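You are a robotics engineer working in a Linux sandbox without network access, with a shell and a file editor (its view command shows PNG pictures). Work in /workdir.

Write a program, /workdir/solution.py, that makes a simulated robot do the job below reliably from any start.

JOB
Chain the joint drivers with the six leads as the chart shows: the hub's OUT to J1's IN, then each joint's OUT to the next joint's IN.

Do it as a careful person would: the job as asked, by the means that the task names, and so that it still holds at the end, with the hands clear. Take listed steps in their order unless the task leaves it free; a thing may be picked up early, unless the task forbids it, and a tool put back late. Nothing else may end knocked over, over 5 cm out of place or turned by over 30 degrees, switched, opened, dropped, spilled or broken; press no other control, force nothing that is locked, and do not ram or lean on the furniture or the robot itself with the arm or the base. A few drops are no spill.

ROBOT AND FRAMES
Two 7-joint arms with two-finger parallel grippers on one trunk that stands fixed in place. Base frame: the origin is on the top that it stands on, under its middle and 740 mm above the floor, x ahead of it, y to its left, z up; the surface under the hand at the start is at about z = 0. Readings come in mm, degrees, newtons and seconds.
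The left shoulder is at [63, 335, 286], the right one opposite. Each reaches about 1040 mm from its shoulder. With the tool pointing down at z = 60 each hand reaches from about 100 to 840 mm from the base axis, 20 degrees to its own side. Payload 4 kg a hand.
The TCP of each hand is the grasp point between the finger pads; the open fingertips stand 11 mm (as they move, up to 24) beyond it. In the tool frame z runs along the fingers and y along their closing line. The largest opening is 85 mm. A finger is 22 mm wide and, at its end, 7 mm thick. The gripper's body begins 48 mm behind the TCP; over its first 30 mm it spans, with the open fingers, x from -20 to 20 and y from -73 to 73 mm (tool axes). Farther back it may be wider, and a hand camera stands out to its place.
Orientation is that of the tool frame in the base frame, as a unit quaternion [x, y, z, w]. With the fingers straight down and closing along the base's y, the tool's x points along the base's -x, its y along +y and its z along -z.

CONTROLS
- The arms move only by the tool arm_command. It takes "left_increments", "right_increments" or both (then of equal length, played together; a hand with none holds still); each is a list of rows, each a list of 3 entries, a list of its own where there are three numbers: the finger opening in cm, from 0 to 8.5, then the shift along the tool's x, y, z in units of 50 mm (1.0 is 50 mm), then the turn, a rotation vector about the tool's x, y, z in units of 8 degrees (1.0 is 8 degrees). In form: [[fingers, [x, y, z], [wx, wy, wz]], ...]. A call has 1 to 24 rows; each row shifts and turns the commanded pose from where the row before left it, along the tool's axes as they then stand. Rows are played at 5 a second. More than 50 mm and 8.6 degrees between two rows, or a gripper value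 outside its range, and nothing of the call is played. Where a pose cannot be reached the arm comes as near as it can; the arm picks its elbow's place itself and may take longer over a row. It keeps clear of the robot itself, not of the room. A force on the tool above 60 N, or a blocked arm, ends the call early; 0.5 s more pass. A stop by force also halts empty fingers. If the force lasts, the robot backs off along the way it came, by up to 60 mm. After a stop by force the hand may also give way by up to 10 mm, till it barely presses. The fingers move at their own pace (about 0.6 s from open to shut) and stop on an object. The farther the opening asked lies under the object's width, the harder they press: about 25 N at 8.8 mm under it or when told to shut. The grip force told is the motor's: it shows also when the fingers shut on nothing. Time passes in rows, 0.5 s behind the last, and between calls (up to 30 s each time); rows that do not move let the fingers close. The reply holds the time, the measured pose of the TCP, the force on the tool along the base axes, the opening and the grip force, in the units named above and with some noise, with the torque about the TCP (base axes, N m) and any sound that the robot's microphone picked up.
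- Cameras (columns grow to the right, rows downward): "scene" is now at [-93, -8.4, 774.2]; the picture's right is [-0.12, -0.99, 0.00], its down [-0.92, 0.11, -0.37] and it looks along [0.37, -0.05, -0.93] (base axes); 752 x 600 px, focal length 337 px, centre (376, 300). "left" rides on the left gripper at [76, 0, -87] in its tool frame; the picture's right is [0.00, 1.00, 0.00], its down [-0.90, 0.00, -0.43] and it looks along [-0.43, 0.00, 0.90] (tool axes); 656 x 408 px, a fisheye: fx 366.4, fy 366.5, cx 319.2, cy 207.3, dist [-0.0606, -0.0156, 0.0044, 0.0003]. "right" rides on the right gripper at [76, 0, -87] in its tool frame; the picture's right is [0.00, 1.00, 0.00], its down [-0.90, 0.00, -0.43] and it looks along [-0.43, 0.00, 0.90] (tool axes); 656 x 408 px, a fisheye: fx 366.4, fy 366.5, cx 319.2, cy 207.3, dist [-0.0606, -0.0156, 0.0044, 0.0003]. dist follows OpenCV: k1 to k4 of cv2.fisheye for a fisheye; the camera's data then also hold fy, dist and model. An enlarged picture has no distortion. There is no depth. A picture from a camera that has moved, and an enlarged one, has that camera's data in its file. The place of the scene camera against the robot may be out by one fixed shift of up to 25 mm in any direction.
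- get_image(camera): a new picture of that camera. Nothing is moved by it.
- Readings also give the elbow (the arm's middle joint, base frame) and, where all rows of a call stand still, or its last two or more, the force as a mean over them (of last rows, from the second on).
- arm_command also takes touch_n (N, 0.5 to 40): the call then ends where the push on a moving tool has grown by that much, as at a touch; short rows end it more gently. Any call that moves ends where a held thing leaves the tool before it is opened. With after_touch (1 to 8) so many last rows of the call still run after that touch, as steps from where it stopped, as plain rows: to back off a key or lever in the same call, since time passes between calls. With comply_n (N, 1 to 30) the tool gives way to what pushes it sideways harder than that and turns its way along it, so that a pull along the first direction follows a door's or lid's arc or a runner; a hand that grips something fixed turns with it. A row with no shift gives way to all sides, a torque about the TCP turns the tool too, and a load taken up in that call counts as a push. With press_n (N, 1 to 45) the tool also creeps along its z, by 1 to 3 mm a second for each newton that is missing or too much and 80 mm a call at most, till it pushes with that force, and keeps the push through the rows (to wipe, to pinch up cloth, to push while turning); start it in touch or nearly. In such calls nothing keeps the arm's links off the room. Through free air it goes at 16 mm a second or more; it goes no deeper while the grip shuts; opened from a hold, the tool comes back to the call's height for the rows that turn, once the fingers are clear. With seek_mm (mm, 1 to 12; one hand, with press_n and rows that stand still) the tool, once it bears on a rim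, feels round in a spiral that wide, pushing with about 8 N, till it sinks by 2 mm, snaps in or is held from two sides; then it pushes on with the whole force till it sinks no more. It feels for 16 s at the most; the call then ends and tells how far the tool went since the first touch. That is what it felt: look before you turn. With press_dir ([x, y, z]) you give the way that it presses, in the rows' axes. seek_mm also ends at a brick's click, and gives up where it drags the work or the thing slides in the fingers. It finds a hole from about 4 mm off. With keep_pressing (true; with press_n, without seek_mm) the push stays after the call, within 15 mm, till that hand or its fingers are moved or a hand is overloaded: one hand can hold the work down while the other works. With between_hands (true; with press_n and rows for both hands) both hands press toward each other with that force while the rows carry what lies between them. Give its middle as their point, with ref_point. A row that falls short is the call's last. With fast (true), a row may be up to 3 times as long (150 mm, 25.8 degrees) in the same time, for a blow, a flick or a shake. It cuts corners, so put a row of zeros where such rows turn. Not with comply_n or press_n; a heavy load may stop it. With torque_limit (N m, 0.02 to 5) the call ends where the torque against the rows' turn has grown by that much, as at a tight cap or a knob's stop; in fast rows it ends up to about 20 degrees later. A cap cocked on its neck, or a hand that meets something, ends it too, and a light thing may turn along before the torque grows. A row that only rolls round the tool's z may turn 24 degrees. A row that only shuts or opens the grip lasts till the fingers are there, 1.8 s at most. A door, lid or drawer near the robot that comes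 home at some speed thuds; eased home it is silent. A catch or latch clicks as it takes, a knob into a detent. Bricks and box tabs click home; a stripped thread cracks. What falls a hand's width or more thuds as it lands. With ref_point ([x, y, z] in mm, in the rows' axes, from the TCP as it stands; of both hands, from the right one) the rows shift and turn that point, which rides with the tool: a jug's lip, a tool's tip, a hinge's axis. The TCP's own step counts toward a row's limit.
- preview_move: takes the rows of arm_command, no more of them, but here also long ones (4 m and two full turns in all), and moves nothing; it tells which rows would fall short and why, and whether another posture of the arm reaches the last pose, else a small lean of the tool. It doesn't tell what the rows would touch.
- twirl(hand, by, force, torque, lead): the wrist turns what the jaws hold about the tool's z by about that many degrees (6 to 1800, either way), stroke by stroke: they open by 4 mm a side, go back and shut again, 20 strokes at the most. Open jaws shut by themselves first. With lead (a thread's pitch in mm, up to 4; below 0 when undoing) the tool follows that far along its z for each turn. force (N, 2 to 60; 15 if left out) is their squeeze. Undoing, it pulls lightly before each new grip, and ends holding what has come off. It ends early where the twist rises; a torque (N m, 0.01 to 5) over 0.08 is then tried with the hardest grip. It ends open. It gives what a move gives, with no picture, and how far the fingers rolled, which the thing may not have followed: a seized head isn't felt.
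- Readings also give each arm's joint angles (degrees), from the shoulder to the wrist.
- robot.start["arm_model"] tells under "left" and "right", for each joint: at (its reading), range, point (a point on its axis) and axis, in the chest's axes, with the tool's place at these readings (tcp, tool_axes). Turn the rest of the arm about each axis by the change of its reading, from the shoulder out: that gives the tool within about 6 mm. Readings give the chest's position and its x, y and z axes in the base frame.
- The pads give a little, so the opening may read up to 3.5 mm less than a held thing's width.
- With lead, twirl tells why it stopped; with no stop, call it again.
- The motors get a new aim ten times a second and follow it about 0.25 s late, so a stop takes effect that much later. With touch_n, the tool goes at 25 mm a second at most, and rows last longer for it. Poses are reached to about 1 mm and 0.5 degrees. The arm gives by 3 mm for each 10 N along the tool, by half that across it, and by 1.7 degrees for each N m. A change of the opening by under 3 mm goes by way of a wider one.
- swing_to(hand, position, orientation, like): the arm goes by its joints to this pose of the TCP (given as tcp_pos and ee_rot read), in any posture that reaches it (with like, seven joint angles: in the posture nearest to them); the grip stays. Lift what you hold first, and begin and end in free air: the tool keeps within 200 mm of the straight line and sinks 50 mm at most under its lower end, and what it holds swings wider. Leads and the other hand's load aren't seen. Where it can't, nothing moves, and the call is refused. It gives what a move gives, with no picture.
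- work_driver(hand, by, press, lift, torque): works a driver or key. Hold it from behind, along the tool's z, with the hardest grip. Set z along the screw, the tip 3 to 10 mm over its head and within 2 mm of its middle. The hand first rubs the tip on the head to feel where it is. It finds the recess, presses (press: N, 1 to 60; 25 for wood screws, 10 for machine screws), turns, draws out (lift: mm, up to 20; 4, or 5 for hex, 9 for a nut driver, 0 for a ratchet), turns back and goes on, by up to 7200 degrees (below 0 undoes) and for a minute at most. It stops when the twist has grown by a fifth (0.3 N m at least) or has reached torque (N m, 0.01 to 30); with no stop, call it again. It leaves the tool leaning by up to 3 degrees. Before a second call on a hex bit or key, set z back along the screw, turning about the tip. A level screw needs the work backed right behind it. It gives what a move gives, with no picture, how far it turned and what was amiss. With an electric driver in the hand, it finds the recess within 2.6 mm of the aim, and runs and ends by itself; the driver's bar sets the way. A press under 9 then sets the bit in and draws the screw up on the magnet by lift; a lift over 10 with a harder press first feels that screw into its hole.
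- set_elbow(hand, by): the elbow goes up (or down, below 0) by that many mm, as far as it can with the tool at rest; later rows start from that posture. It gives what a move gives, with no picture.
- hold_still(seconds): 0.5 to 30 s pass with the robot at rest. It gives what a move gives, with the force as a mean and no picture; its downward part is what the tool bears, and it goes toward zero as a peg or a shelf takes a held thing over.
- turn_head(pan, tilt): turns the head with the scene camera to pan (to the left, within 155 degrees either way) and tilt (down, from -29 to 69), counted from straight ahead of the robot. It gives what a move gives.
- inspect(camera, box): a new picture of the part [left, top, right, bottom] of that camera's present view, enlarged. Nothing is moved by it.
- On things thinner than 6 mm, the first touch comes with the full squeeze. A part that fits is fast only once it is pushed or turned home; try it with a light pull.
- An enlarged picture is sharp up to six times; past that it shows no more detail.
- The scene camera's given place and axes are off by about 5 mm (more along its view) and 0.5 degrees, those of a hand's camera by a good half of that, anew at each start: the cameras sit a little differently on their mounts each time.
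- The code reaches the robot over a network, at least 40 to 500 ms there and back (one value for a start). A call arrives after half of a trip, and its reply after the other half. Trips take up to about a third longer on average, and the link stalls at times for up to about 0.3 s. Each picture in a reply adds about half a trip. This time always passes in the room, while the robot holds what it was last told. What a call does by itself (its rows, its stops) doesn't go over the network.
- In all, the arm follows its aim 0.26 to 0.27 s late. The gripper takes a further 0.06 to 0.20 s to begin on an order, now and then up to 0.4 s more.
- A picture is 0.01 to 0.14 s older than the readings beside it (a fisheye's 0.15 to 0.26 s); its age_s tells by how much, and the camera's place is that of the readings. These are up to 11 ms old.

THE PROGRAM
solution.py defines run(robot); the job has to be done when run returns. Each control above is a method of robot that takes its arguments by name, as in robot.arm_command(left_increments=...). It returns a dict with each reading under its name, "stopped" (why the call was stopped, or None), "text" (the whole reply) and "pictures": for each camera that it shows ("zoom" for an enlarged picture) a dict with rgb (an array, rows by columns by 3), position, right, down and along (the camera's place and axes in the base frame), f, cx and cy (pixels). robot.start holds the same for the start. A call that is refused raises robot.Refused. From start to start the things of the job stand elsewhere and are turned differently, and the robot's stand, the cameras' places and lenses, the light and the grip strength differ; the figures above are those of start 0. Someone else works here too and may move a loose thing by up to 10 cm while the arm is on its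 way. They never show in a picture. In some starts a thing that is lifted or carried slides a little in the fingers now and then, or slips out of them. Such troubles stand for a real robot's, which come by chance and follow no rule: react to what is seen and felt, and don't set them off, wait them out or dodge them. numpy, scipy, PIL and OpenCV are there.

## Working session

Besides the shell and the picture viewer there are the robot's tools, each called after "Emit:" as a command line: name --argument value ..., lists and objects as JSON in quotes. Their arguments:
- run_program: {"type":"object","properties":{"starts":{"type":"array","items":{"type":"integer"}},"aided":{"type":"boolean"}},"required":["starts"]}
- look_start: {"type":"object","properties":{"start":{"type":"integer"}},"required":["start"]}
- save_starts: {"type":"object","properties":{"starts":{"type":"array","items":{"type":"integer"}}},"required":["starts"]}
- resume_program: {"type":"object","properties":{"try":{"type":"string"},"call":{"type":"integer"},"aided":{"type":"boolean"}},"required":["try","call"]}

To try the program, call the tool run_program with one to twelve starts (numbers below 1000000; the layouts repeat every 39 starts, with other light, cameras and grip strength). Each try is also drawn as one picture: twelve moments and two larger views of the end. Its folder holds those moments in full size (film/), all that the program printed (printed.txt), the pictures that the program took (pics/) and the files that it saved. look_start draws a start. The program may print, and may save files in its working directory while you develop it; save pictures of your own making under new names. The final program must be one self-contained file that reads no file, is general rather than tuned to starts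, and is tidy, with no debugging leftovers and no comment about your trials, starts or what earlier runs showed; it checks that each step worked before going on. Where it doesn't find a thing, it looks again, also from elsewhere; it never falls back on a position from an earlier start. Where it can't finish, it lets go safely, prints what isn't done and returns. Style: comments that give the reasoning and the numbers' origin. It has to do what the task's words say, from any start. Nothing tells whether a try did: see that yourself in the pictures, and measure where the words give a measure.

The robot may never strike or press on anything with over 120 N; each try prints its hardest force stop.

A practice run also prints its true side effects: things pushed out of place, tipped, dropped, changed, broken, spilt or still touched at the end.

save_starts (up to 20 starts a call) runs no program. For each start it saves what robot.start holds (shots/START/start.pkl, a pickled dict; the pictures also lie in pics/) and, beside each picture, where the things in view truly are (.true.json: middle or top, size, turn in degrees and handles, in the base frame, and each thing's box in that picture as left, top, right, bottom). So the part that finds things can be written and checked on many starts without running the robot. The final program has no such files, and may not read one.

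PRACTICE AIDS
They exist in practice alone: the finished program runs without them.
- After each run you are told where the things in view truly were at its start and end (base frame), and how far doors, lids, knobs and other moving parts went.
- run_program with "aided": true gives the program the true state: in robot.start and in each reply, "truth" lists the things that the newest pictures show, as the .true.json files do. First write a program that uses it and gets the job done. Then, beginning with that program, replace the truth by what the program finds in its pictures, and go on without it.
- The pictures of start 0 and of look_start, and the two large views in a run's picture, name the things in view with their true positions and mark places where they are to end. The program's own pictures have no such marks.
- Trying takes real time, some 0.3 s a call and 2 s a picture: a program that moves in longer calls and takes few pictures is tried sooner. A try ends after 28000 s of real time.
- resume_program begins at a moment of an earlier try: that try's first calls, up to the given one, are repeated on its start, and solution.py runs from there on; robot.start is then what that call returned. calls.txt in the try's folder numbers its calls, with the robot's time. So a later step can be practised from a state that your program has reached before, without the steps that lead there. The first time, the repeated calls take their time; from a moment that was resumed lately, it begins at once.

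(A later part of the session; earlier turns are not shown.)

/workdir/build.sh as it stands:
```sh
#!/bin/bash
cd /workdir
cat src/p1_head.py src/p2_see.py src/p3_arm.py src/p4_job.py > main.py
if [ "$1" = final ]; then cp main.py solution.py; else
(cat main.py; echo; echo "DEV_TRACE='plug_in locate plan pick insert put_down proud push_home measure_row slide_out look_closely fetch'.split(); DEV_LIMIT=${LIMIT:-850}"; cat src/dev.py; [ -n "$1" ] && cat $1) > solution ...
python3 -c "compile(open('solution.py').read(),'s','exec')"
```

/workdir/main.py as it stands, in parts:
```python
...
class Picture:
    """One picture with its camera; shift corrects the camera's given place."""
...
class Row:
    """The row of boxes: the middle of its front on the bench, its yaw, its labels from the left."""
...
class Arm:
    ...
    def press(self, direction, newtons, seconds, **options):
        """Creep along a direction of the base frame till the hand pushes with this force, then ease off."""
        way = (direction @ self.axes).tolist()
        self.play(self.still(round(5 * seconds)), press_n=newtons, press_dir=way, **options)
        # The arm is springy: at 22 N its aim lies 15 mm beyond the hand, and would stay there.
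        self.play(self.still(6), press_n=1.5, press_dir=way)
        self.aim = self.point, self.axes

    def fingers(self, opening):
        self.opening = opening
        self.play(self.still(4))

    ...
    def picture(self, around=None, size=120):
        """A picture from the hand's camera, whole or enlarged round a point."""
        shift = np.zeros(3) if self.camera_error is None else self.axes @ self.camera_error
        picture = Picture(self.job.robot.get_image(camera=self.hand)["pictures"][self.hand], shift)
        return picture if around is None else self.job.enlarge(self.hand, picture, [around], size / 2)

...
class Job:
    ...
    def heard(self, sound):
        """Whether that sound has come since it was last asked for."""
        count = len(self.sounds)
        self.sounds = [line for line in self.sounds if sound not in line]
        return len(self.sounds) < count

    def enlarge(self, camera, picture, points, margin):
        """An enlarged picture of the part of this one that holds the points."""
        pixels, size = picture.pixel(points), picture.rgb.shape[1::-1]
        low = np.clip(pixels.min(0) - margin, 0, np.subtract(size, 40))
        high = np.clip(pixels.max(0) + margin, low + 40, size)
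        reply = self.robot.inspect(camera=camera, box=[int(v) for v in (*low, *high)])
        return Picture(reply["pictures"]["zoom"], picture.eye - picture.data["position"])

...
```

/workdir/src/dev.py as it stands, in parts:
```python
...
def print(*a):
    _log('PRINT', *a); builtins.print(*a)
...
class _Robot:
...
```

```bash
cd /workdir && cat sm.py mo.py ends.py tmp/x_drag.py; ls runs | tail -30; python3 sm.py 020_start9,020_start21
```

```text
import sys,re
# one line per attempt
for run in sys.argv[1].split(','):
    lo=int(sys.argv[2]) if len(sys.argv)>2 else 0; hi=int(sys.argv[3]) if len(sys.argv)>3 else 999
    print('==',run); cur=None; out=[]; t=0; n=0
    for i,l in enumerate(open(f'runs/{run}/dev.log')):
        m=re.match(r'\s+#(\d+) t(\d+)',l)
        if m: n,t=m.groups()
        if l.startswith('> plug_in'): cur=[f'{len(out)} L{i+1} #{n} t{t}']; out.append(cur)
        if cur is None: continue
        if l.startswith('> pick'):
            m=re.search(r'M\((\S+) (\w)\w+ (\w+)\((\S+?)\.\d,(\S+?)\.\d,\d+,h(\S+?)\.\d,s(\S+?)\) \(\'(\w+)\', \'(\w)\w+\'\) G\((\S+), (\S+), (\w)\w+, (\w)\w+\) (\w)',l); c,a,col,x,y,h,sc,b,p,bk,pi,rv,wd,d=m.groups()
            cur.append(f'{a} {col}({x},{y},h{h},{sc}) {b}{p} c{c} g{bk}/{pi}{"R" if rv=="T" else ""}{"" if wd=="T" else "n"} {"dir" if d=="T" else "stg"}')
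        if l.startswith('< pick False'): cur.append('MISS')
        if l.startswith('< look_closely None'): cur.append('NOTSEEN')
        if l.startswith('< slide_out'): m=re.search(r'\w+\((\S+?)\.\d,(\S+?)\.\d',l[18:]); cur.append(f'slide({m.group(1)},{m.group(2)})')
        if l.startswith('> put_down'): cur.append('ROLL' if 'roll' in l else 'put')
        if l.startswith('> fetch'): cur.append('FETCH')
        if 'leant' in l: cur.append(f'LEANT#{n}')
        if l.startswith('PRINT Stop') or 'Traceback' in l: cur.append(l.strip())
        if l.startswith('> push_home'): cur.append('PUSH')
        if l.startswith('< proud None'): cur.append('GONE')
        if l.startswith('< insert'): cur.append('in' if 'True' in l else 'NOT-IN')
        if 'heard: pop' in l: cur.append(f'POP#{n}')
        if 'left the tool' in l: cur.append(f'slip#{n}')
        if 'changed by as' in l: cur.append(f'touch#{n}')
        if 'passed its limit' in l: cur.append(f'FORCE#{n}')
        if 'seek_mm' in l: cur.append('seek')
        if re.search(r't\d+ swing',l): cur.append('~')
    for c in out[lo:hi]: print(' '.join(c))
import sys,cv2,numpy as np,glob,re
# mo.py RUN n n n ... : montage of the pictures taken at these dev.log call numbers (nearest later picture)
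run=sys.argv[1]
log=[int(m.group(1)) for m in re.finditer(r'#(\d+) (?:get_image|inspect)',open(f'runs/{run}/dev.log').read())]
pics=[f for f in sorted(glob.glob(f'runs/{run}/pics/*.png'),key=lambda f:int(f.split('/')[-1].split('_')[0])) if not f.split('/')[-1].startswith('000')]
ims=[]
for n in map(int,sys.argv[2:]):
    i=next(i for i,k in enumerate(log) if k>=n)
    im=cv2.resize(cv2.imread(pics[i]),(656,408),interpolation=cv2.INTER_AREA); cv2.putText(im,f'#{log[i]}',(5,400),0,0.7,(0,255,0),2); ims.append(im); print(log[i],pics[i])
if len(ims)%2: ims.append(ims[0]*0)
cv2.imwrite('tmp/m.png',np.vstack([np.hstack(ims[i:i+2]) for i in range(0,len(ims),2)]))
import cv2,numpy as np,sys
run=sys.argv[1]; ims=[]
for s in sys.argv[2:]:
    im=cv2.imread(f'runs/{run}_start{s}/end.png'); h,w=im.shape[:2]
    im=cv2.resize(im[int(h*.12):int(h*.80),int(w*.03):int(w*.99)],(640,328),interpolation=cv2.INTER_AREA); cv2.putText(im,s,(5,24),0,0.8,(0,160,0),2); ims.append(im)
while len(ims)%2: ims.append(ims[0]*0)
cv2.imwrite('tmp/m.png',np.vstack([np.hstack(ims[i:i+2]) for i in range(0,len(ims),2)]))

def run(robot):
    r = _Robot(robot)
    job = Job(r); arm = job.arms[0]; job.arm = arm
    job.row = Row((218, -10), 0, "HUB J2 J1 J4 J3 J6 J5".split())
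    start = arm.pose
    def shot(name):
        arm.opening = 85.0
        arm.go(shifted(start, [0, 0, 110]))
        cv2.imwrite(name, arm.picture().rgb[:, :, ::-1])
    arm.go(shifted(start, [0, 0, 30]))
    for k, (plug, dy) in enumerate([(Plug('blue', 178, 8, LYING_Z, -23, 0), 25), (Plug('yellow', 153, 0, LYING_Z, -42, 0), -25)]):
        pose = Grip(12, 0, True).pose(plug)
        arm.opening = 0.0
        arm.go(shifted(pose, [0, 0, 25]))
        arm.play(arm.still(3))
        arm.go(pose, step=5, touch_n=4)
        arm.play(arm.still(3) + arm.rows([shifted(arm.pose, [0, dy, 0])], 3, 5) + arm.still(2), press_n=5)
        arm.aim = arm.point, arm.axes
        arm.go(shifted(arm.pose, [0, 0, 30]), step=5)
        shot(f's{k}.png')
014_start36
014_start9
015_start3
016_start0
016_start10
016_start12
016_start16
016_start18
016_start25
016_start27
016_start3
016_start31
016_start34
016_start36
016_start9
017_start3
018_start9
019_start9
020_start0
020_start12
020_start18
020_start2
020_start21
020_start25
020_start27
020_start31
020_start36
020_start4
020_start5
020_start9
== 020_start9
0 L23 #19 t27 r whi(144,165,h3,0.91) HUBO c0.0 g14/0 dir in
1 L63 #43 t67 r whi(164,98,h-29,0.90) J1I c1.7 g24/0 dir in PUSH
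2 L117 #78 t120 r blu(155,75,h11,0.89) J2I c4.1 g14/0R dir in
3 L156 #100 t160 r blu(175,8,h-21,0.88) J1O c15.0 g3/0R stg touch#112 MISS
4 L181 #114 t182 r blu(176,8,h-23,0.86) J1O c17.0 g-12/-10R stg put touch#131
5 L214 #133 t219 r blu(168,42,h-26,0.86) J1O c14.5 g-12/-10n stg put
6 L248 #153 t252 r blu(146,131,h0,0.89) J1O c1.5 g14/0n dir in
7 L287 #175 t283 r yel(162,-14,h-46,0.84) J2O c1.5 g17/10 dir in
8 L330 #202 t323 ~ ~ l yel(119,-48,h-58,0.84) J3I c10.2 g14/22 stg put
9 L369 #228 t372 l yel(141,-60,h-54,0.84) J3I c1.5 g17/10 dir in
10 L407 #249 t406 l gre(160,-147,h-12,0.94) J4I c0.0 g14/0 dir in
11 L444 #270 t438 l gre(150,-199,h-54,0.93) J3O c0.0 g14/0 dir in
12 L485 #295 t473 l pur(170,-280,h5,0.94) J4O c4.5 g17/10R dir in
13 L532 #326 t520 l pur(146,-243,h-58,0.91) J5I c4.0 g14/-10R dir in
14 L600 #378 t564 ~ ~ r red(94,153,h4,0.87) J5O c15.2 g65/0 stg slide(25,141)
15 L633 #398 t602 r red(36,135,h-1,0.93) J5O c8.0 g14/0 stg FETCH touch#429
16 L680 #431 t673 ~ ~ l red(137,-185,h37,0.87) J5O c3.0 g14/0R dir seek seek seek NOT-IN put
17 L752 #487 t783 l red(151,-181,h39,0.85) J5O c4.2 g24/15 dir seek seek NOT-IN put
18 L807 #526 t857 l red(190,-176,h42,0.77) J5O c14.2 g45/0 stg put
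19 L839 #544 t889 l red(146,-150,h38,0.88) J5O c1.5 g17/10 dir seek seek NOT-IN put
20 L893 #582 t955 l red(146,-148,h49,0.87) J5O c9.0 g14/0R dir seek seek seek NOT-IN put
21 L960 #633 t1043 l red(155,-132,h55,0.85) J5O c7.5 g17/10 dir seek seek NOT-IN put
22 L1014 #671 t1116 l red(138,-136,h58,0.87) J5O c1.5 g17/10 dir seek seek NOT-IN put
23 L1072 #713 t1188 l red(177,-183,h12,0.74) J5O c1.5 g17/10 dir seek seek NOT-IN put
24 L1126 #751 t1254 PRINT Stopped: dev time limit ~
== 020_start21
0 L29 #25 t44 r whi(96,63,h-4,0.85) HUBO c11.0 g14/30 stg put
1 L69 #52 t89 r whi(139,80,h-6,0.85) HUBO c1.5 g17/10 dir in
2 L119 #85 t134 r whi(103,-4,h-57,0.86) J1I c44.6 g115/-20n stg slide(121,4)
3 L155 #108 t172 r whi(105,-5,h-69,0.84) J1I c46.2 g115/-20n stg touch#123 slide(150,17)
4 L191 #130 t210 r whi(153,40,h-43,0.85) J1I c1.5 g17/10 dir in
5 L237 #159 t254 ~ ~ l blu(114,-26,h36,0.98) J2I c15.2 g24/40n stg put
6 L285 #194 t312 l blu(204,-102,h-9,0.96) J1O c4.4 g14/-10n dir touch#211 MISS
7 L316 #213 t335 l blu(204,-102,h-9,0.97) J1O c9.4 g17/0n dir touch#233 MISS
8 L350 #235 t359 l blu(133,87,h14,0.95) J2I c4.2 g24/15 dir seek seek seek in
9 L414 #282 t433 l blu(207,-106,h-11,0.96) J1O c23.7 g45/10n stg put touch#310
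10 L457 #312 t469 l blu(119,-134,h-57,0.87) J1O c15.5 g-12/22 stg put
11 L496 #337 t505 l blu(120,-78,h-49,0.89) J1O c3.0 g14/0R dir seek seek seek NOT-IN put
12 L560 #385 t588 l blu(154,-123,h-45,0.87) J1O c0.0 g14/0 dir touch#406 put touch#409
13 L600 #411 t628 l blu(159,-126,h-46,0.87) J1O c7.5 g17/10 dir touch#429 put
14 L637 #434 t662 l blu(162,-64,h-36,0.87) J1O c1.5 g17/10 dir slide(147,-76) touch#458 put
15 L686 #467 t705 l blu(141,-97,h-44,0.88) J1O c1.5 g17/10 dir touch#489 put touch#494
16 L729 #496 t744 l blu(99,-116,h-58,0.83) J1O c14.0 g24/0Rn dir touch#507 MISS
17 L754 #509 t764 l blu(99,-116,h-58,0.84) J1O c21.3 g24/10n dir touch#522 MISS
18 L783 #526 t788 l blu(99,-116,h-58,0.83) J1O c28.3 g45/15 stg MISS
19 L813 #544 t811 l blu(97,-117,h-61,0.79) J1O c26.3 g24/0Rn dir touch#563 MISS
20 L848 #567 t840 l blu(97,-117,h-61,0.80) J1O c29.5 g45/22 stg MISS PRINT Stopped: the blue lead won't go in ~
```

```bash
cd /workdir && sed -n 680,900p runs/020_start9/dev.log | grep -v preview | cut -c1-230
```

```text
> plug_in [[J5 OUT] [J6 IN]] 
> locate red 
   #432 t674 arm_c r  [ 170.9 -202.5  109.9] F [-0.4  0.5  0.5] w 22.0 q [ 10  26 -20 133  -7  49 156]  
   #434 t676 arm_c r  [ 163.1 -178.7  216.6] F [ 0.6  0.5 -0.9] w 85.2 q [ 13  -1 -26 128 -11  65 147]  
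   #435 get_image {'camera': 'right'}
< locate [[red(68.8,-152.8,7,h24.5,s0.94) red(138.2,-185.5,7,h38.5,s0.87)] _]
> plan [[C:red(138.2,-185.5,7,h38.5,s0.87) [J5 OUT] 0.0] [C:red(68.8,-152.8,7,h24.5,s0.94) [J6 IN] 34.4]] [right left] 
   #436 t680 arm_c r  [264.8 -26.6 378.9] F [ 0.3 -0.6 -0.2] w 85.2 q [ 27  10 -35  85   5  88 118]  
   #437 t684 swing r  [ 330.  -600.7  380.4] F [-0.1  0.6  0.8] w 85.2 q [-45   9   1  83   0  88 136]  
   #438 t689 swing l  [230.   -0.1 340.1] F [ 0.7 -0.4 -0.3] w 85.1 q [ 57   9  -7  91   1  80 116]  
< plan [M(3.0 left red(138.2,-185.5,7,h38.5,s0.87) ('J5', 'OUT') G(14, 0, True, True) True) []]
> look_closely red(138.2,-185.5,7,h38.5,s0.87) 
   #443 t692 arm_c l  [ 168.7 -201.6  137.7] F [-0.6 -0.3 -0.1] w 85.1 q [ 65  44  -9  76  -9  66 112]  
   #444 get_image {'camera': 'left'}
< look_closely C:red(137.7,-185.9,7,h37.0,s0.87)
> plan [[C:red(137.7,-185.9,7,h37.0,s0.87) [J5 OUT] 0.0]] [right left] 
< plan [M(3.0 left red(137.7,-185.9,7,h37.0,s0.87) ('J5', 'OUT') G(14, 0, True, True) True) []]
> pick M(3.0 left red(137.7,-185.9,7,h37.0,s0.87) ('J5', 'OUT') G(14, 0, True, True) True) [] 
   #448 t700 arm_c l  [ 135.9 -197.2  101.7] F [0.  0.  0.2] w 32.6 q [108  47  44  88 -33  57 -40]  
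   #449 t703 arm_c l  [ 125.  -195.1   89.8] F [ 0.3 -0.2 -0.3] w 32.6 q [107  48  43  88 -36  59 -91]  
   #450 t704 arm_c l  [ 124.9 -195.1   89.7] F [ 0.5 -0.1 -0.4] w 32.6 q [107  48  43  88 -36  59 -91]  
   #451 t705 arm_c l  [ 126.5 -193.8   88.5] F [ 0.2 -0.1 -0.3] w 32.6 q [107  48  43  88 -36  59 -91]  
   #452 t708 arm_c l {'touch_n': 6} [ 127.1 -194.2   28.3] F [-0.3 -0.3 -0.2] w 32.6 q [103  52  36  90 -37  50 -91]  
   #453 t710 arm_c l  [ 127.1 -194.2   28.3] F [ 0.8  0.1 -1.2] w 15.2 q [103  52  36  90 -37  50 -91]  
< pick True
   #454 t713 arm_c l  [ 186.8 -284.9   93.5] F [-0.8  0.3 -1. ] w 15.0 q [ 90  56  28  62 -25  68 -64]  
   #455 t715 arm_c l {'touch_n': 7} [ 186.6 -285.9   61.6] F [-1.3  0.3 -0.6] w 15.0 q [ 91  58  29  62 -27  66 -63]  
> insert G(14, 0, True, True) [J5 OUT] 
   #456 t716 arm_c l  [ 186.6 -286.    61.8] F [-0.1 -0.1 -0.4] w 15.0 q [ 91  58  29  62 -27  66 -63]  
   #457 t719 arm_c l {'press_n': 22} [ 198.1 -286.6   63.6] F [-22.1   6.5   6.5] w 15.1 q [ 88  59  28  60 -27  68 -61]  
   #458 t721 arm_c l {'press_n': 1.5} [ 197.3 -286.7   63.1] F [-3.1  1.1  2.8] w 15.1 q [ 90  59  29  61 -26  66 -63]  
   #459 t722 arm_c l  [ 186.9 -285.4   59.5] F [-0.7 -0.4 -0.5] w 15.1 q [ 90  58  28  63 -27  64 -62]  
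   #460 t723 arm_c l  [ 186.9 -285.4   59.6] F [-0.4 -0.8 -0.5] w 15.1 q [ 90  58  28  63 -27  64 -62]  
   #461 t724 arm_c l  [ 185.8 -286.3   61.5] F [ 0.4 -0.3  0.4] w 15.0 q [ 90  58  28  62 -27  66 -63]  
   #463 t725 arm_c l  [ 184.2 -286.8   60.5] F [-0.2  0.5 -0.1] w 15.0 q [ 95  58  32  64 -23  63 -67]  
   #464 t726 arm_c l  [ 184.2 -286.8   60.6] F [-0.7  0.   0.1] w 15.0 q [ 95  58  32  64 -23  63 -67]  
   #465 t727 arm_c l  [ 184.2 -286.8   60.6] F [-0.4  0.1  0.4] w 15.0 q [ 95  58  32  64 -23  63 -67]  
   #466 t728 arm_c l  [ 184.2 -286.8   60.6] F [-1.1  0.2 -1. ] w 15.0 q [ 95  58  32  64 -23  63 -67]  
   #467 t737 arm_c l {'press_n': 22, 'seek_mm': 4} [ 197.4 -286.    62.6] F [-1.4  1.   0.6] w 15.0 q [ 90  58  28  62 -25  65 -63] stopped in row 12 (left hand): it sank and bears again, or is held from two sides; the commanded p
   #468 t738 arm_c l {'press_n': 1.5} [ 197.4 -286.    62.7] F [-2.   1.5  0.2] w 15.0 q [ 90  58  28  62 -25  65 -63]  
   #469 t740 arm_c l  [ 187.6 -286.3   60.6] F [-0.1 -0.7 -0.7] w 15.0 q [ 95  58  31  64 -22  62 -67]  
   #470 t741 arm_c l  [ 187.5 -286.5   60.6] F [ 0.2 -0.2  0.4] w 15.0 q [ 95  58  31  64 -22  62 -67]  
   #471 t742 arm_c l  [ 187.5 -286.5   60.6] F [-0.1  0.1  0.7] w 15.0 q [ 95  58  31  64 -22  62 -67]  
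   #472 t743 arm_c l  [ 187.5 -286.5   60.6] F [ 0.   0.5 -0.8] w 15.0 q [ 95  58  31  64 -22  62 -67]  
   #473 t744 arm_c l  [ 185.6 -287.    62.1] F [ 0.2 -1.4 -0.8] w 15.0 q [ 90  58  28  62 -25  65 -64]  
   #474 t756 arm_c l {'press_n': 22, 'seek_mm': 8} [ 199.1 -287.3   63.2] F [-1.6  0.3 -0.6] w 15.3 q [ 85  59  24  58 -26  70 -63] stopped in row 12 (left hand): it sank and bears again, or is held from two sides; the commanded p
   #475 t758 arm_c l {'press_n': 1.5} [ 199.1 -287.3   63.1] F [-2.1  2.1 -0.3] w 15.3 q [ 85  60  24  58 -27  70 -63]  
   #476 t759 arm_c l  [ 186.5 -286.7   62.1] F [-1.  -0.9  0.2] w 15.3 q [ 89  58  26  61 -24  66 -64]  
   #479 t760 arm_c l  [ 191.  -286.5   60.7] F [ 0.6  1.4 -0.5] w 15.3 q [ 82  60  21  58 -29  70 -59]  
   #480 t768 arm_c l {'press_n': 22, 'seek_mm': 5} [ 203.5 -285.6   68. ] F [-2.  2.  2.] w 14.9 q [ 74  62  16  51 -32  78 -55] stopped in row 12 (left hand): it sank and bears again, or is held from two sides; the commanded pose
   #481 t770 arm_c l {'press_n': 1.5} [ 201.3 -285.9   69.1] F [-2.6  0.7  1. ] w 14.9 q [ 74  62  16  51 -32  78 -55]  
   #482 t771 arm_c l  [ 190.6 -286.2   60.1] F [ 0.8  0.1 -0.1] w 14.9 q [ 82  59  20  58 -28  69 -60]  
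< insert False
> put_down M(3.0 left red(200.1,-286.3,40,h-0.1,s1.00) ('J5', 'OUT') G(14, 0, True, True) True) C:red(138.2,-185.5,7,h38.5,s0.87) red(68.8,-152.8,7,h24.5,s0.94) 
   #484 t774 arm_c l  [ 148.7 -201.5   92.5] F [ 0.3  0.2 -1.1] w 14.9 q [ 94  45  25  85 -21  55 -64]  
   #485 t778 arm_c l {'touch_n': 5} [ 148.9 -202.1   29. ] F [-0.2  0.8 -0.3] w 14.9 q [ 94  50  23  87 -25  48 -61]  
< put_down None
   #486 t780 arm_c l  [ 148.9 -202.1   29. ] F [ 0.2 -0.3  0.2] w 22.2 q [ 94  50  23  87 -25  48 -61]  
   #487 t783 arm_c l {'touch_n': 5} [ 148.3 -201.7   89.2] F [ 0.5 -0.1  0. ] w 22.2 q [ 95  45  25  85 -22  55 -64]  
< plug_in None
> plug_in [[J5 OUT] [J6 IN]] 
> locate red 
   #488 t784 arm_c l  [ 148.  -202.2  110.4] F [0.3 0.4 0. ] w 22.2 q [ 95  43  26  84 -21  58 -64]  
   #490 t789 arm_c l  [ 162.8 -202.1  208.6] F [-0.2  0.   1.1] w 85.2 q [ 58  39 -24  74   1  69  89]  
   #491 t790 arm_c l  [ 164.3 -202.3  216. ] F [ 0.3 -0.2  0.7] w 85.2 q [ 57  42 -27  68   3  76 101]  
   #492 get_image {'camera': 'left'}
< locate [[red(65.7,-145.6,7,h38.5,s0.93) red(150.1,-181.5,7,h40.0,s0.85)] _]
> plan [[C:red(150.1,-181.5,7,h40.0,s0.85) [J5 OUT] 0.0] [C:red(65.7,-145.6,7,h38.5,s0.93) [J6 IN] 36.4]] [right left] 
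< plan [M(4.2 left red(150.1,-181.5,7,h40.0,s0.85) ('J5', 'OUT') G(24, 15, False, True) True) []]
> look_closely red(150.1,-181.5,7,h40.0,s0.85) 
   #497 t794 arm_c l  [ 182.7 -198.   135.9] F [0.5 0.3 0.3] w 85.2 q [ 55  47 -26  75   5  66 103]  
   #498 get_image {'camera': 'left'}
< look_closely C:red(151.3,-181.1,7,h39.2,s0.85)
> plan [[C:red(151.3,-181.1,7,h39.2,s0.85) [J5 OUT] 0.0]] [right left] 
< plan [M(4.2 left red(151.3,-181.1,7,h39.2,s0.85) ('J5', 'OUT') G(24, 15, False, True) True) []]
> pick M(4.2 left red(151.3,-181.1,7,h39.2,s0.85) ('J5', 'OUT') G(24, 15, False, True) True) [] 
   #502 t798 arm_c l  [ 150.  -182.9   87.8] F [-1.  -0.1 -0.5] w 32.3 q [ 61  41 -16  96  -5  39  71]  
   #503 t802 arm_c l {'touch_n': 6} [ 137.1 -192.3   28.5] F [-0.1 -0.1 -0.2] w 32.3 q [ 64  48 -16  96  -4  32  71]  
   #504 t804 arm_c l  [ 137.1 -192.3   28.5] F [-0.4 -0.8  0.1] w 14.6 q [ 64  48 -16  96  -4  32  71]  
< pick True
   #505 t806 arm_c l  [ 181.7 -285.9   93.8] F [ 0.1 -0.5 -1.4] w 14.6 q [ 63  60 -23  53   6  73 102]  
   #506 t808 arm_c l {'touch_n': 7} [ 182.2 -286.1   62.1] F [0.1 0.  0.4] w 14.6 q [ 63  62 -23  55   6  69 103]  
> insert G(24, 15, False, True) [J5 OUT] 
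   #507 t810 arm_c l  [ 182.3 -286.2   62.5] F [-0.5  0.5 -0.2] w 14.6 q [ 63  62 -23  55   6  69 103]  
   #508 t813 arm_c l {'press_n': 22} [ 194.2 -286.2   64. ] F [-21.8   3.7   5.1] w 15.2 q [ 62  64 -24  52   6  72 105]  
   #509 t814 arm_c l {'press_n': 1.5} [ 193.6 -286.5   63. ] F [-2.3  0.6  1.8] w 15.2 q [ 62  63 -23  53   7  70 103]  
   #510 t816 arm_c l  [ 183.2 -285.4   61.9] F [ 0.1 -0.1 -0.5] w 15.2 q [ 62  62 -24  55   6  69 103]  
   #512 t817 arm_c l  [ 183.4 -285.5   62.2] F [0.1 0.1 0. ] w 15.2 q [ 62  62 -24  55   6  69 103]  
   #513 t826 arm_c l {'press_n': 22, 'seek_mm': 8} [ 195.4 -284.8   64.2] F [-1.5 -0.5 -0.3] w 14.7 q [ 60  65 -26  50   5  74 107] stopped in row 12 (left hand): it sank and bears again, or is held from two sides; the commanded p
   #514 t828 arm_c l {'press_n': 1.5} [ 195.4 -284.8   64.1] F [-1.1  0.5  0.8] w 14.7 q [ 59  65 -26  50   5  74 108]  
   #515 t829 arm_c l  [ 182.4 -286.    63.1] F [ 0.3 -0.1 -0.9] w 14.7 q [ 62  62 -24  55   7  69 102]  
   #518 t831 arm_c l  [ 186.8 -286.3   62.1] F [-0.5  0.6 -0.6] w 14.7 q [ 58  67 -28  49   3  75 107]  
   #519 t842 arm_c l {'press_n': 22, 'seek_mm': 5} [ 199.2 -286.8   69.2] F [-0.9  0.3  1. ] w 15.3 q [ 54  72 -32  40  -1  83 111] stopped in row 12 (left hand): it sank and bears again, or is held from two sides; the commanded p
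   #520 t844 arm_c l {'press_n': 1.5} [ 197.6 -287.    70. ] F [-2.4  1.   1.3] w 15.3 q [ 54  72 -32  40  -1  83 110]  
   #521 t846 arm_c l  [ 187.  -286.1   61.5] F [-0.2 -0.3 -0.9] w 15.3 q [ 58  67 -28  49   4  75 107]  
< insert False
> put_down M(4.2 left red(200.1,-286.3,40,h-0.1,s1.00) ('J5', 'OUT') G(24, 15, False, True) True) C:red(150.1,-181.5,7,h40.0,s0.85) red(65.7,-145.6,7,h38.5,s0.93) 
   #523 t849 arm_c l  [ 164.4 -185.9   93.8] F [ 0.9 -0.1 -0.5] w 14.8 q [ 55  49 -28  82   7  58 101]  
   #524 t852 arm_c l {'touch_n': 5} [ 164.5 -186.3   28.9] F [ 0.1  0.8 -0.4] w 14.8 q [ 56  54 -26  84   9  50 101]  
< put_down None
   #525 t854 arm_c l  [ 164.6 -186.3   29. ] F [ 0.2  0.2 -0.3] w 21.8 q [ 56  54 -26  84   9  50 101]  
   #526 t857 arm_c l {'touch_n': 5} [ 180.3 -185.8   87.3] F [-0.1  0.6 -0.1] w 21.8 q [ 54  50 -27  81   7  58 103]  
< plug_in None
> plug_in [[J5 OUT] [J6 IN]] 
> locate red 
   #527 t858 arm_c l  [ 180.3 -185.   110.5] F [-1.1  0.  -0.5] w 21.8 q [ 54  48 -27  80   6  61 103]  
   #529 t860 arm_c l  [ 163.9 -185.7  215.1] F [-0.3 -0.3 -0.3] w 85.3 q [ 54  40 -30  73   4  74 100]  
   #530 get_image {'camera': 'left'}
< locate [[red(58.1,-121.6,7,h69.0,s0.90) red(190.7,-176.3,7,h46.0,s0.75)] _]
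> plan [[C:red(190.7,-176.3,7,h46.0,s0.75) [J5 OUT] 0.0] [C:red(58.1,-121.6,7,h69.0,s0.90) [J6 IN] 39.0]] [right left] 
< plan [M(21.2 left red(190.7,-176.3,7,h46.0,s0.75) ('J5', 'OUT') G(105, 10, True, True) False) []]
> look_closely red(190.7,-176.3,7,h46.0,s0.75) 
   #533 t866 arm_c l  [ 225.  -194.   134.7] F [-0.1 -0.9  0.2] w 85.3 q [ 51  49 -27  72   6  68 106]  
   #534 t867 arm_c l  [ 224.7 -194.1  135.2] F [-0.4 -0.4 -0.2] w 85.3 q [ 51  49 -27  72   6  68 106]  
   #535 get_image {'camera': 'left'}
< look_closely C:red(190.3,-176.0,7,h42.2,s0.77)
> plan [[C:red(190.3,-176.0,7,h42.2,s0.77) [J5 OUT] 0.0]] [right left] 
< plan [M(14.2 left red(190.3,-176.0,7,h42.2,s0.77) ('J5', 'OUT') G(45, 0, False, True) False) []]
> pick M(14.2 left red(190.3,-176.0,7,h42.2,s0.77) ('J5', 'OUT') G(45, 0, False, True) False) [] 
   #537 t872 arm_c l  [ 157.2 -205.9   84.3] F [ 0.7 -0.3  0.2] w 20.7 q [75 45 -8 83  7 52 53]  
   #538 t875 arm_c l {'touch_n': 6} [ 157.6 -206.2   24.2] F [ 0.9 -0.2  0.6] w 20.7 q [75 50 -8 85  8 45 52]  
   #539 t876 arm_c l  [ 157.6 -206.1   24.1] F [ 1.1 -0.6  0.9] w 2.5 q [75 50 -8 85  8 45 52]  
< pick True
> put_down M(14.2 left red(190.3,-176.0,7,h42.2,s0.77) ('J5', 'OUT') G(45, 0, False, True) False) C:red(190.7,-176.3,7,h46.0,s0.75) red(58.1,-121.6,7,h69.0,s0.90) 
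   #541 t881 arm_c l  [ 117.5 -170.4   89.7] F [ 0.   0.6 -0.5] w 1.9 q [ 72  42 -19  92  17  49  83]  
   #542 t884 arm_c l {'touch_n': 5} [ 118.3 -170.9   26.3] F [0.6 0.2 1. ] w 1.9 q [ 73  48 -17  94  20  41  80]  
< put_down None
   #543 t886 arm_c l  [ 118.3 -170.9   26.2] F [ 1.2 -0.3 -0.6] w 22.0 q [ 73  48 -17  94  20  41  80]  
   #544 t889 arm_c l {'touch_n': 5} [ 118.  -170.7   86. ] F [0.3 0.8 0.9] w 22.0 q [ 72  42 -19  92  17  49  83]  
< plug_in None
> plug_in [[J5 OUT] [J6 IN]] 
> locate red 
   #545 t890 arm_c l  [ 118.  -170.3  110.5] F [-0.2  0.7  0.3] w 22.0 q [ 71  40 -20  90  16  52  84]  
   #547 t892 arm_c l  [ 163.7 -170.2  216.5] F [-0.1 -0.1  0.6] w 85.4 q [ 54  38 -28  76   2  73 102]  
   #548 get_image {'camera': 'left'}
< locate [[red(52.5,-94.9,7,h55.5,s0.92) red(146.9,-150.3,7,h38.5,s0.87)] _]
> plan [[C:red(146.9,-150.3,7,h38.5,s0.87) [J5 OUT] 0.0] [C:red(52.5,-94.9,7,h55.5,s0.92) [J6 IN] 52.0]] [right left] 
< plan [M(1.5 left red(146.9,-150.3,7,h38.5,s0.87) ('J5', 'OUT') G(17, 10, False, True) True) []]
> look_closely red(146.9,-150.3,7,h38.5,s0.87) 
   #551 t895 arm_c l  [ 179.6 -166.4  136. ] F [0.8 0.3 0.1] w 85.4 q [ 53  44 -27  82   4  62 104]  
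   #552 get_image {'camera': 'left'}
< look_closely C:red(146.7,-150.4,7,h38.5,s0.88)
> plan [[C:red(146.7,-150.4,7,h38.5,s0.88) [J5 OUT] 0.0]] [right left] 
< plan [M(1.5 left red(146.7,-150.4,7,h38.5,s0.88) ('J5', 'OUT') G(17, 10, False, True) True) []]
> pick M(1.5 left red(146.7,-150.4,7,h38.5,s0.88) ('J5', 'OUT') G(17, 10, False, True) True) [] 
   #554 t899 arm_c l  [ 145.9 -151.9   86.9] F [-0.1 -0.5  0.2] w 32.0 q [ 64  38 -14 100  -1  39  66]  
   #555 t903 arm_c l {'touch_n': 6} [ 137.5 -158.2   27.7] F [ 0.7 -0.3 -0.3] w 32.0 q [ 66  45 -14 101   1  31  66]  
   #556 t905 arm_c l  [ 137.6 -158.2   27.8] F [-0.3  0.   0.5] w 14.8 q [ 66  45 -14 101   1  31  66]  
< pick True
   #557 t908 arm_c l  [ 188.4 -285.1   92.3] F [-0.6 -0.1 -0.1] w 15.5 q [ 65  59 -22  55   9  71 100]  
   #558 t909 arm_c l  [ 188.6 -284.9   92.5] F [0.4 0.1 0.3] w 14.8 q [ 65  59 -22  55   9  71 100]  
   #559 t910 arm_c l  [ 187.3 -287.5   93.7] F [ 0.1 -0.1 -0.1] w 14.8 q [ 65  59 -22  54  10  71 100]  
   #560 t912 arm_c l {'touch_n': 7} [ 186.4 -287.3   61.5] F [-0.5  0.7 -0.6] w 14.8 q [ 65  61 -22  56  10  68 100]  
> insert G(17, 10, False, True) [J5 OUT] 
   #561 t913 arm_c l  [ 186.4 -287.4   61.9] F [-0.6  0.4 -0.1] w 14.8 q [ 65  61 -22  56  10  68 100]  
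   #562 t916 arm_c l {'press_n': 22} [ 201.7 -286.3   63.1] F [-21.4   7.9   4.7] w 15.4 q [ 63  62 -23  53   9  70 103]  
   #563 t918 arm_c l {'press_n': 1.5} [ 201.3 -286.5   62.2] F [-3.3  4.3  2.9] w 15.4 q [ 64  62 -22  55  10  68 101]  
   #564 t920 arm_c l  [ 187.2 -287.3   59.9] F [ 0.2  0.  -0.2] w 15.4 q [ 65  61 -22  57  10  67 100]  
   #565 t922 arm_c l  [ 188.5 -287.5   60.4] F [-0.9 -0.1  0.2] w 14.9 q [ 65  61 -22  56  10  67 100]  
   #566 t922 arm_c l  [ 186.6 -286.3   61.3] F [ 0.7 -0.1  0.6] w 14.9 q [ 65  61 -22  57  10  67 100]  
   #568 t924 arm_c l  [ 186.7 -286.3   61.8] F [0.2 0.  0. ] w 14.9 q [ 65  61 -22  57  10  67 100]  
   #569 t927 arm_c l {'press_n': 22, 'seek_mm': 8} [ 201.7 -286.3   63.3] F [-0.6  0.  -1. ] w 14.9 q [ 62  63 -24  52   9  71 103] stopped in row 12 (left hand): it sank and bears again, or is held from two sides; the commanded p
   #570 t929 arm_c l {'press_n': 1.5} [ 201.7 -286.3   63.3] F [-3.7  0.9  0.5] w 14.9 q [ 62  63 -24  52   9  71 103]  
   #571 t931 arm_c l  [ 188.7 -285.7   61.6] F [0. 0. 1.] w 14.9 q [ 64  61 -22  56  10  68 100]  
   #574 t932 arm_c l  [ 191.9 -286.4   59.6] F [-0.3  0.   0.2] w 14.9 q [ 60  65 -27  51   6  73 105]  
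   #575 t939 arm_c l {'press_n': 22, 'seek_mm': 5} [ 205.3 -286.3   67.4] F [-1.5  0.2  0.8] w 14.9 q [ 56  70 -30  43   3  80 109] stopped in row 12 (left hand): it sank and bears again, or is held from two sides; the commanded p
   #576 t941 arm_c l {'press_n': 1.5} [ 204.8 -286.3   67.6] F [-1.9  0.1  0.7] w 14.9 q [ 56  70 -30  43   3  80 109]  
   #577 t942 arm_c l  [ 191.3 -285.8   60. ] F [-0.1  0.5  0.2] w 14.9 q [ 60  65 -27  52   6  72 105]  
< insert False
> put_down M(1.5 left red(200.1,-286.3,40,h-0.1,s1.00) ('J5', 'OUT') G(17, 10, False, True) True) C:red(146.9,-150.3,7,h38.5,s0.87) red(52.5,-94.9,7,h55.5,s0.92) 
   #579 t946 arm_c l  [ 130.1 -153.5   92.6] F [-0.2 -0.2  0.1] w 14.9 q [ 59  43 -26  92  10  50  94]  
   #580 t950 arm_c l {'touch_n': 5} [ 129.9 -153.6   28.8] F [-0.1 -0.2 -0.3] w 14.9 q [ 61  49 -24  95  11  42  94]  
< put_down None
   #581 t951 arm_c l  [ 130.  -153.7   29. ] F [ 0.1 -0.2  1.1] w 22.3 q [ 61  49 -24  95  11  42  94]  
   #582 t955 arm_c l {'touch_n': 5} [ 141.2 -154.2   87.3] F [ 0.6 -0.1 -0.6] w 22.3 q [ 58  44 -26  92  10  50  95]  
< plug_in None
> plug_in [[J5 OUT] [J6 IN]] 
> locate red 
   #583 t956 arm_c l  [ 141.7 -154.3  110. ] F [-1.  -0.1 -0.7] w 22.3 q [ 58  42 -27  91   9  53  95]  
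   #584 t957 arm_c l  [ 141.7 -154.2  110.1] F [0.  0.5 0.1] w 22.3 q [ 58  42 -27  91   9  53  95]  
   #585 t958 arm_c l  [ 139.4 -154.2  111. ] F [ 0.  -0.3  0.1] w 22.3 q [ 58  42 -27  91  10  53  95]  
   #587 t959 arm_c l  [ 162.5 -154.2  216.7] F [-0.5  0.5  0. ] w 85.1 q [ 52  36 -30  80   3  71 102]  
   #588 get_image {'camera': 'left'}
```

```bash
cd /workdir && cat > tmp/x_jam.py <<'EOF'

def run(robot):
    r = _Robot(robot)
    job = Job(r); arm = job.arms[1]; job.arm = arm
    job.row = Row((217.5, -10.3), 0, "HUB J2 J1 J4 J3 J6 J5".split())
    arm.opening = 0.0
    def shot(name):
        a = arm.picture(arm.point + arm.axes @ [0, 0, 20], 300).rgb
        whole = Picture(r.get_image(camera="scene")["pictures"]["scene"])
        b = job.enlarge("scene", whole, [(170, -286, 40)], 50).rgb
        cv2.imwrite(name, np.hstack([cv2.resize(x, (500, 500)) for x in (a, b)])[:, :, ::-1])
    shot('s0.png')
    arm.fingers(22.0)
    shot('s1.png')
    arm.fingers(0.0)
    shot('s2.png')
    arm.press(np.array([1., 0, 0]), 22, 2.4)
    shot('s3.png')
    print(job.heard('snap'))
EOF
LIMIT=5000 ./build.sh tmp/x_jam.py
```

```text
(no output)
```

Emit:
resume_program --try "020_start9" --call 458

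```text
start 9: the program ran to its end; ended at 717 s after 20 calls; force stops 0; side effects: bus red lead is still touched; picture: runs/021_start9/film.png
truly, at the start (base frame, mm): red lead middle [-85.0, 176.0, 3.0]; red plug middle [22.0, 195.0, 7.0], turned -93.0 degrees; red plug middle [19.0, 143.0, 7.0], turned -94.0 degrees; white lead middle [31.0, 133.0, 3.0]; white plug middle [135.0, 165.0, 7.0], turned -87.0 degrees; white plug middle [138.0, 113.0, 7.0], turned -87.0 degrees; blue lead middle [47.0, 28.0, 4.0]; blue plug middle [146.0, 74.0, 7.0], turned -79.0 degrees; blue plug middle [156.0, 23.0, 7.0], turned -82.0 degrees; yellow lead middle [30.0, -38.0, 4.0]; yellow plug middle [135.0, -14.0, 7.0], turned -93.0 degrees; yellow plug middle [135.0, -66.0, 7.0], turned -90.0 degrees; green lead middle [42.0, -149.0, 3.0]; green plug middle [151.0, -145.0, 7.0], turned -102.0 degrees; green plug middle [139.0, -196.0, 7.0], turned -102.0 degrees; purple lead middle [59.0, -317.0, 3.0]
truly, at the end (base frame, mm): red lead middle [-5.0, 66.0, 26.0]; red plug middle [48.0, 185.0, 10.0], turned -38.0 degrees; red plug middle [107.0, 21.0, 17.0], turned -60.0 degrees; white lead middle [109.0, 169.0, 20.0]; white plug middle [206.0, 95.0, 40.0], turned -93.0 degrees; blue lead middle [66.0, -23.0, 13.0]; blue plug middle [80.0, 78.0, 10.0], turned -167.0 degrees; blue plug middle [137.0, 44.0, 8.0], turned 127.0 degrees; yellow lead middle [68.0, 38.0, 4.0]; yellow plug middle [161.0, 3.0, 8.0], turned -126.0 degrees; yellow plug middle [161.0, -18.0, 7.0], turned -107.0 degrees; green lead middle [107.0, -54.0, 20.0]; green plug middle [207.0, 8.0, 39.0], turned -90.0 degrees; green plug middle [207.0, -114.0, 40.0], turned -90.0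 degrees; purple lead middle [119.0, -139.0, 26.0]; purple plug middle [207.0, -28.0, 40.0], turned -90.0 degrees
False
```

```bash
cd /workdir && cat runs/021_start9/dev.log | cut -c1-200; cd runs/021_start9; python3 -c "
import cv2,numpy as np
im=[cv2.imread(f's{i}.png') for i in range(4)]
cv2.imwrite('/workdir/tmp/m.png',np.vstack([np.hstack(im[:2]),np.hstack(im[2:])])[::1,::1])"
```

```text
   #1 get_image {'camera': 'left'}
   #2 inspect {'camera': 'left', 'box': [166, 121, 466, 408]}
   #3 get_image {'camera': 'scene'}
   #4 inspect {'camera': 'scene', 'box': [449, 250, 549, 350]}
   #5 t709 arm_c l  [ 207.1 -285.7   61.5] F [-3.5  1.6  0.6] w 21.7 q [ 88  59  28  61 -26  66 -62]  
   #6 get_image {'camera': 'left'}
   #7 inspect {'camera': 'left', 'box': [167, 121, 467, 408]}
   #8 get_image {'camera': 'scene'}
   #9 inspect {'camera': 'scene', 'box': [449, 250, 549, 350]}
   #10 t712 arm_c l  [ 206.9 -286.7   62.4] F [-2.3  0.4  0.9] w 0.1 q [ 88  59  28  61 -26  66 -62]  
   #11 get_image {'camera': 'left'}
   #12 inspect {'camera': 'left', 'box': [166, 122, 466, 408]}
   #13 get_image {'camera': 'scene'}
   #14 inspect {'camera': 'scene', 'box': [449, 250, 549, 350]}
   #15 t715 arm_c l {'press_n': 22} [ 206.9 -286.6   62.5] F [-21.    5.6   4.3] w 0.1 q [ 88  59  28  60 -26  67 -61]  
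   #16 t717 arm_c l {'press_n': 1.5} [ 206.9 -285.8   60.4] F [0.7 0.5 1.1] w 0.1 q [ 88  59  28  61 -26  66 -62]  
   #17 get_image {'camera': 'left'}
   #18 inspect {'camera': 'left', 'box': [166, 120, 466, 408]}
   #19 get_image {'camera': 'scene'}
   #20 inspect {'camera': 'scene', 'box': [449, 250, 549, 350]}
PRINT False
```

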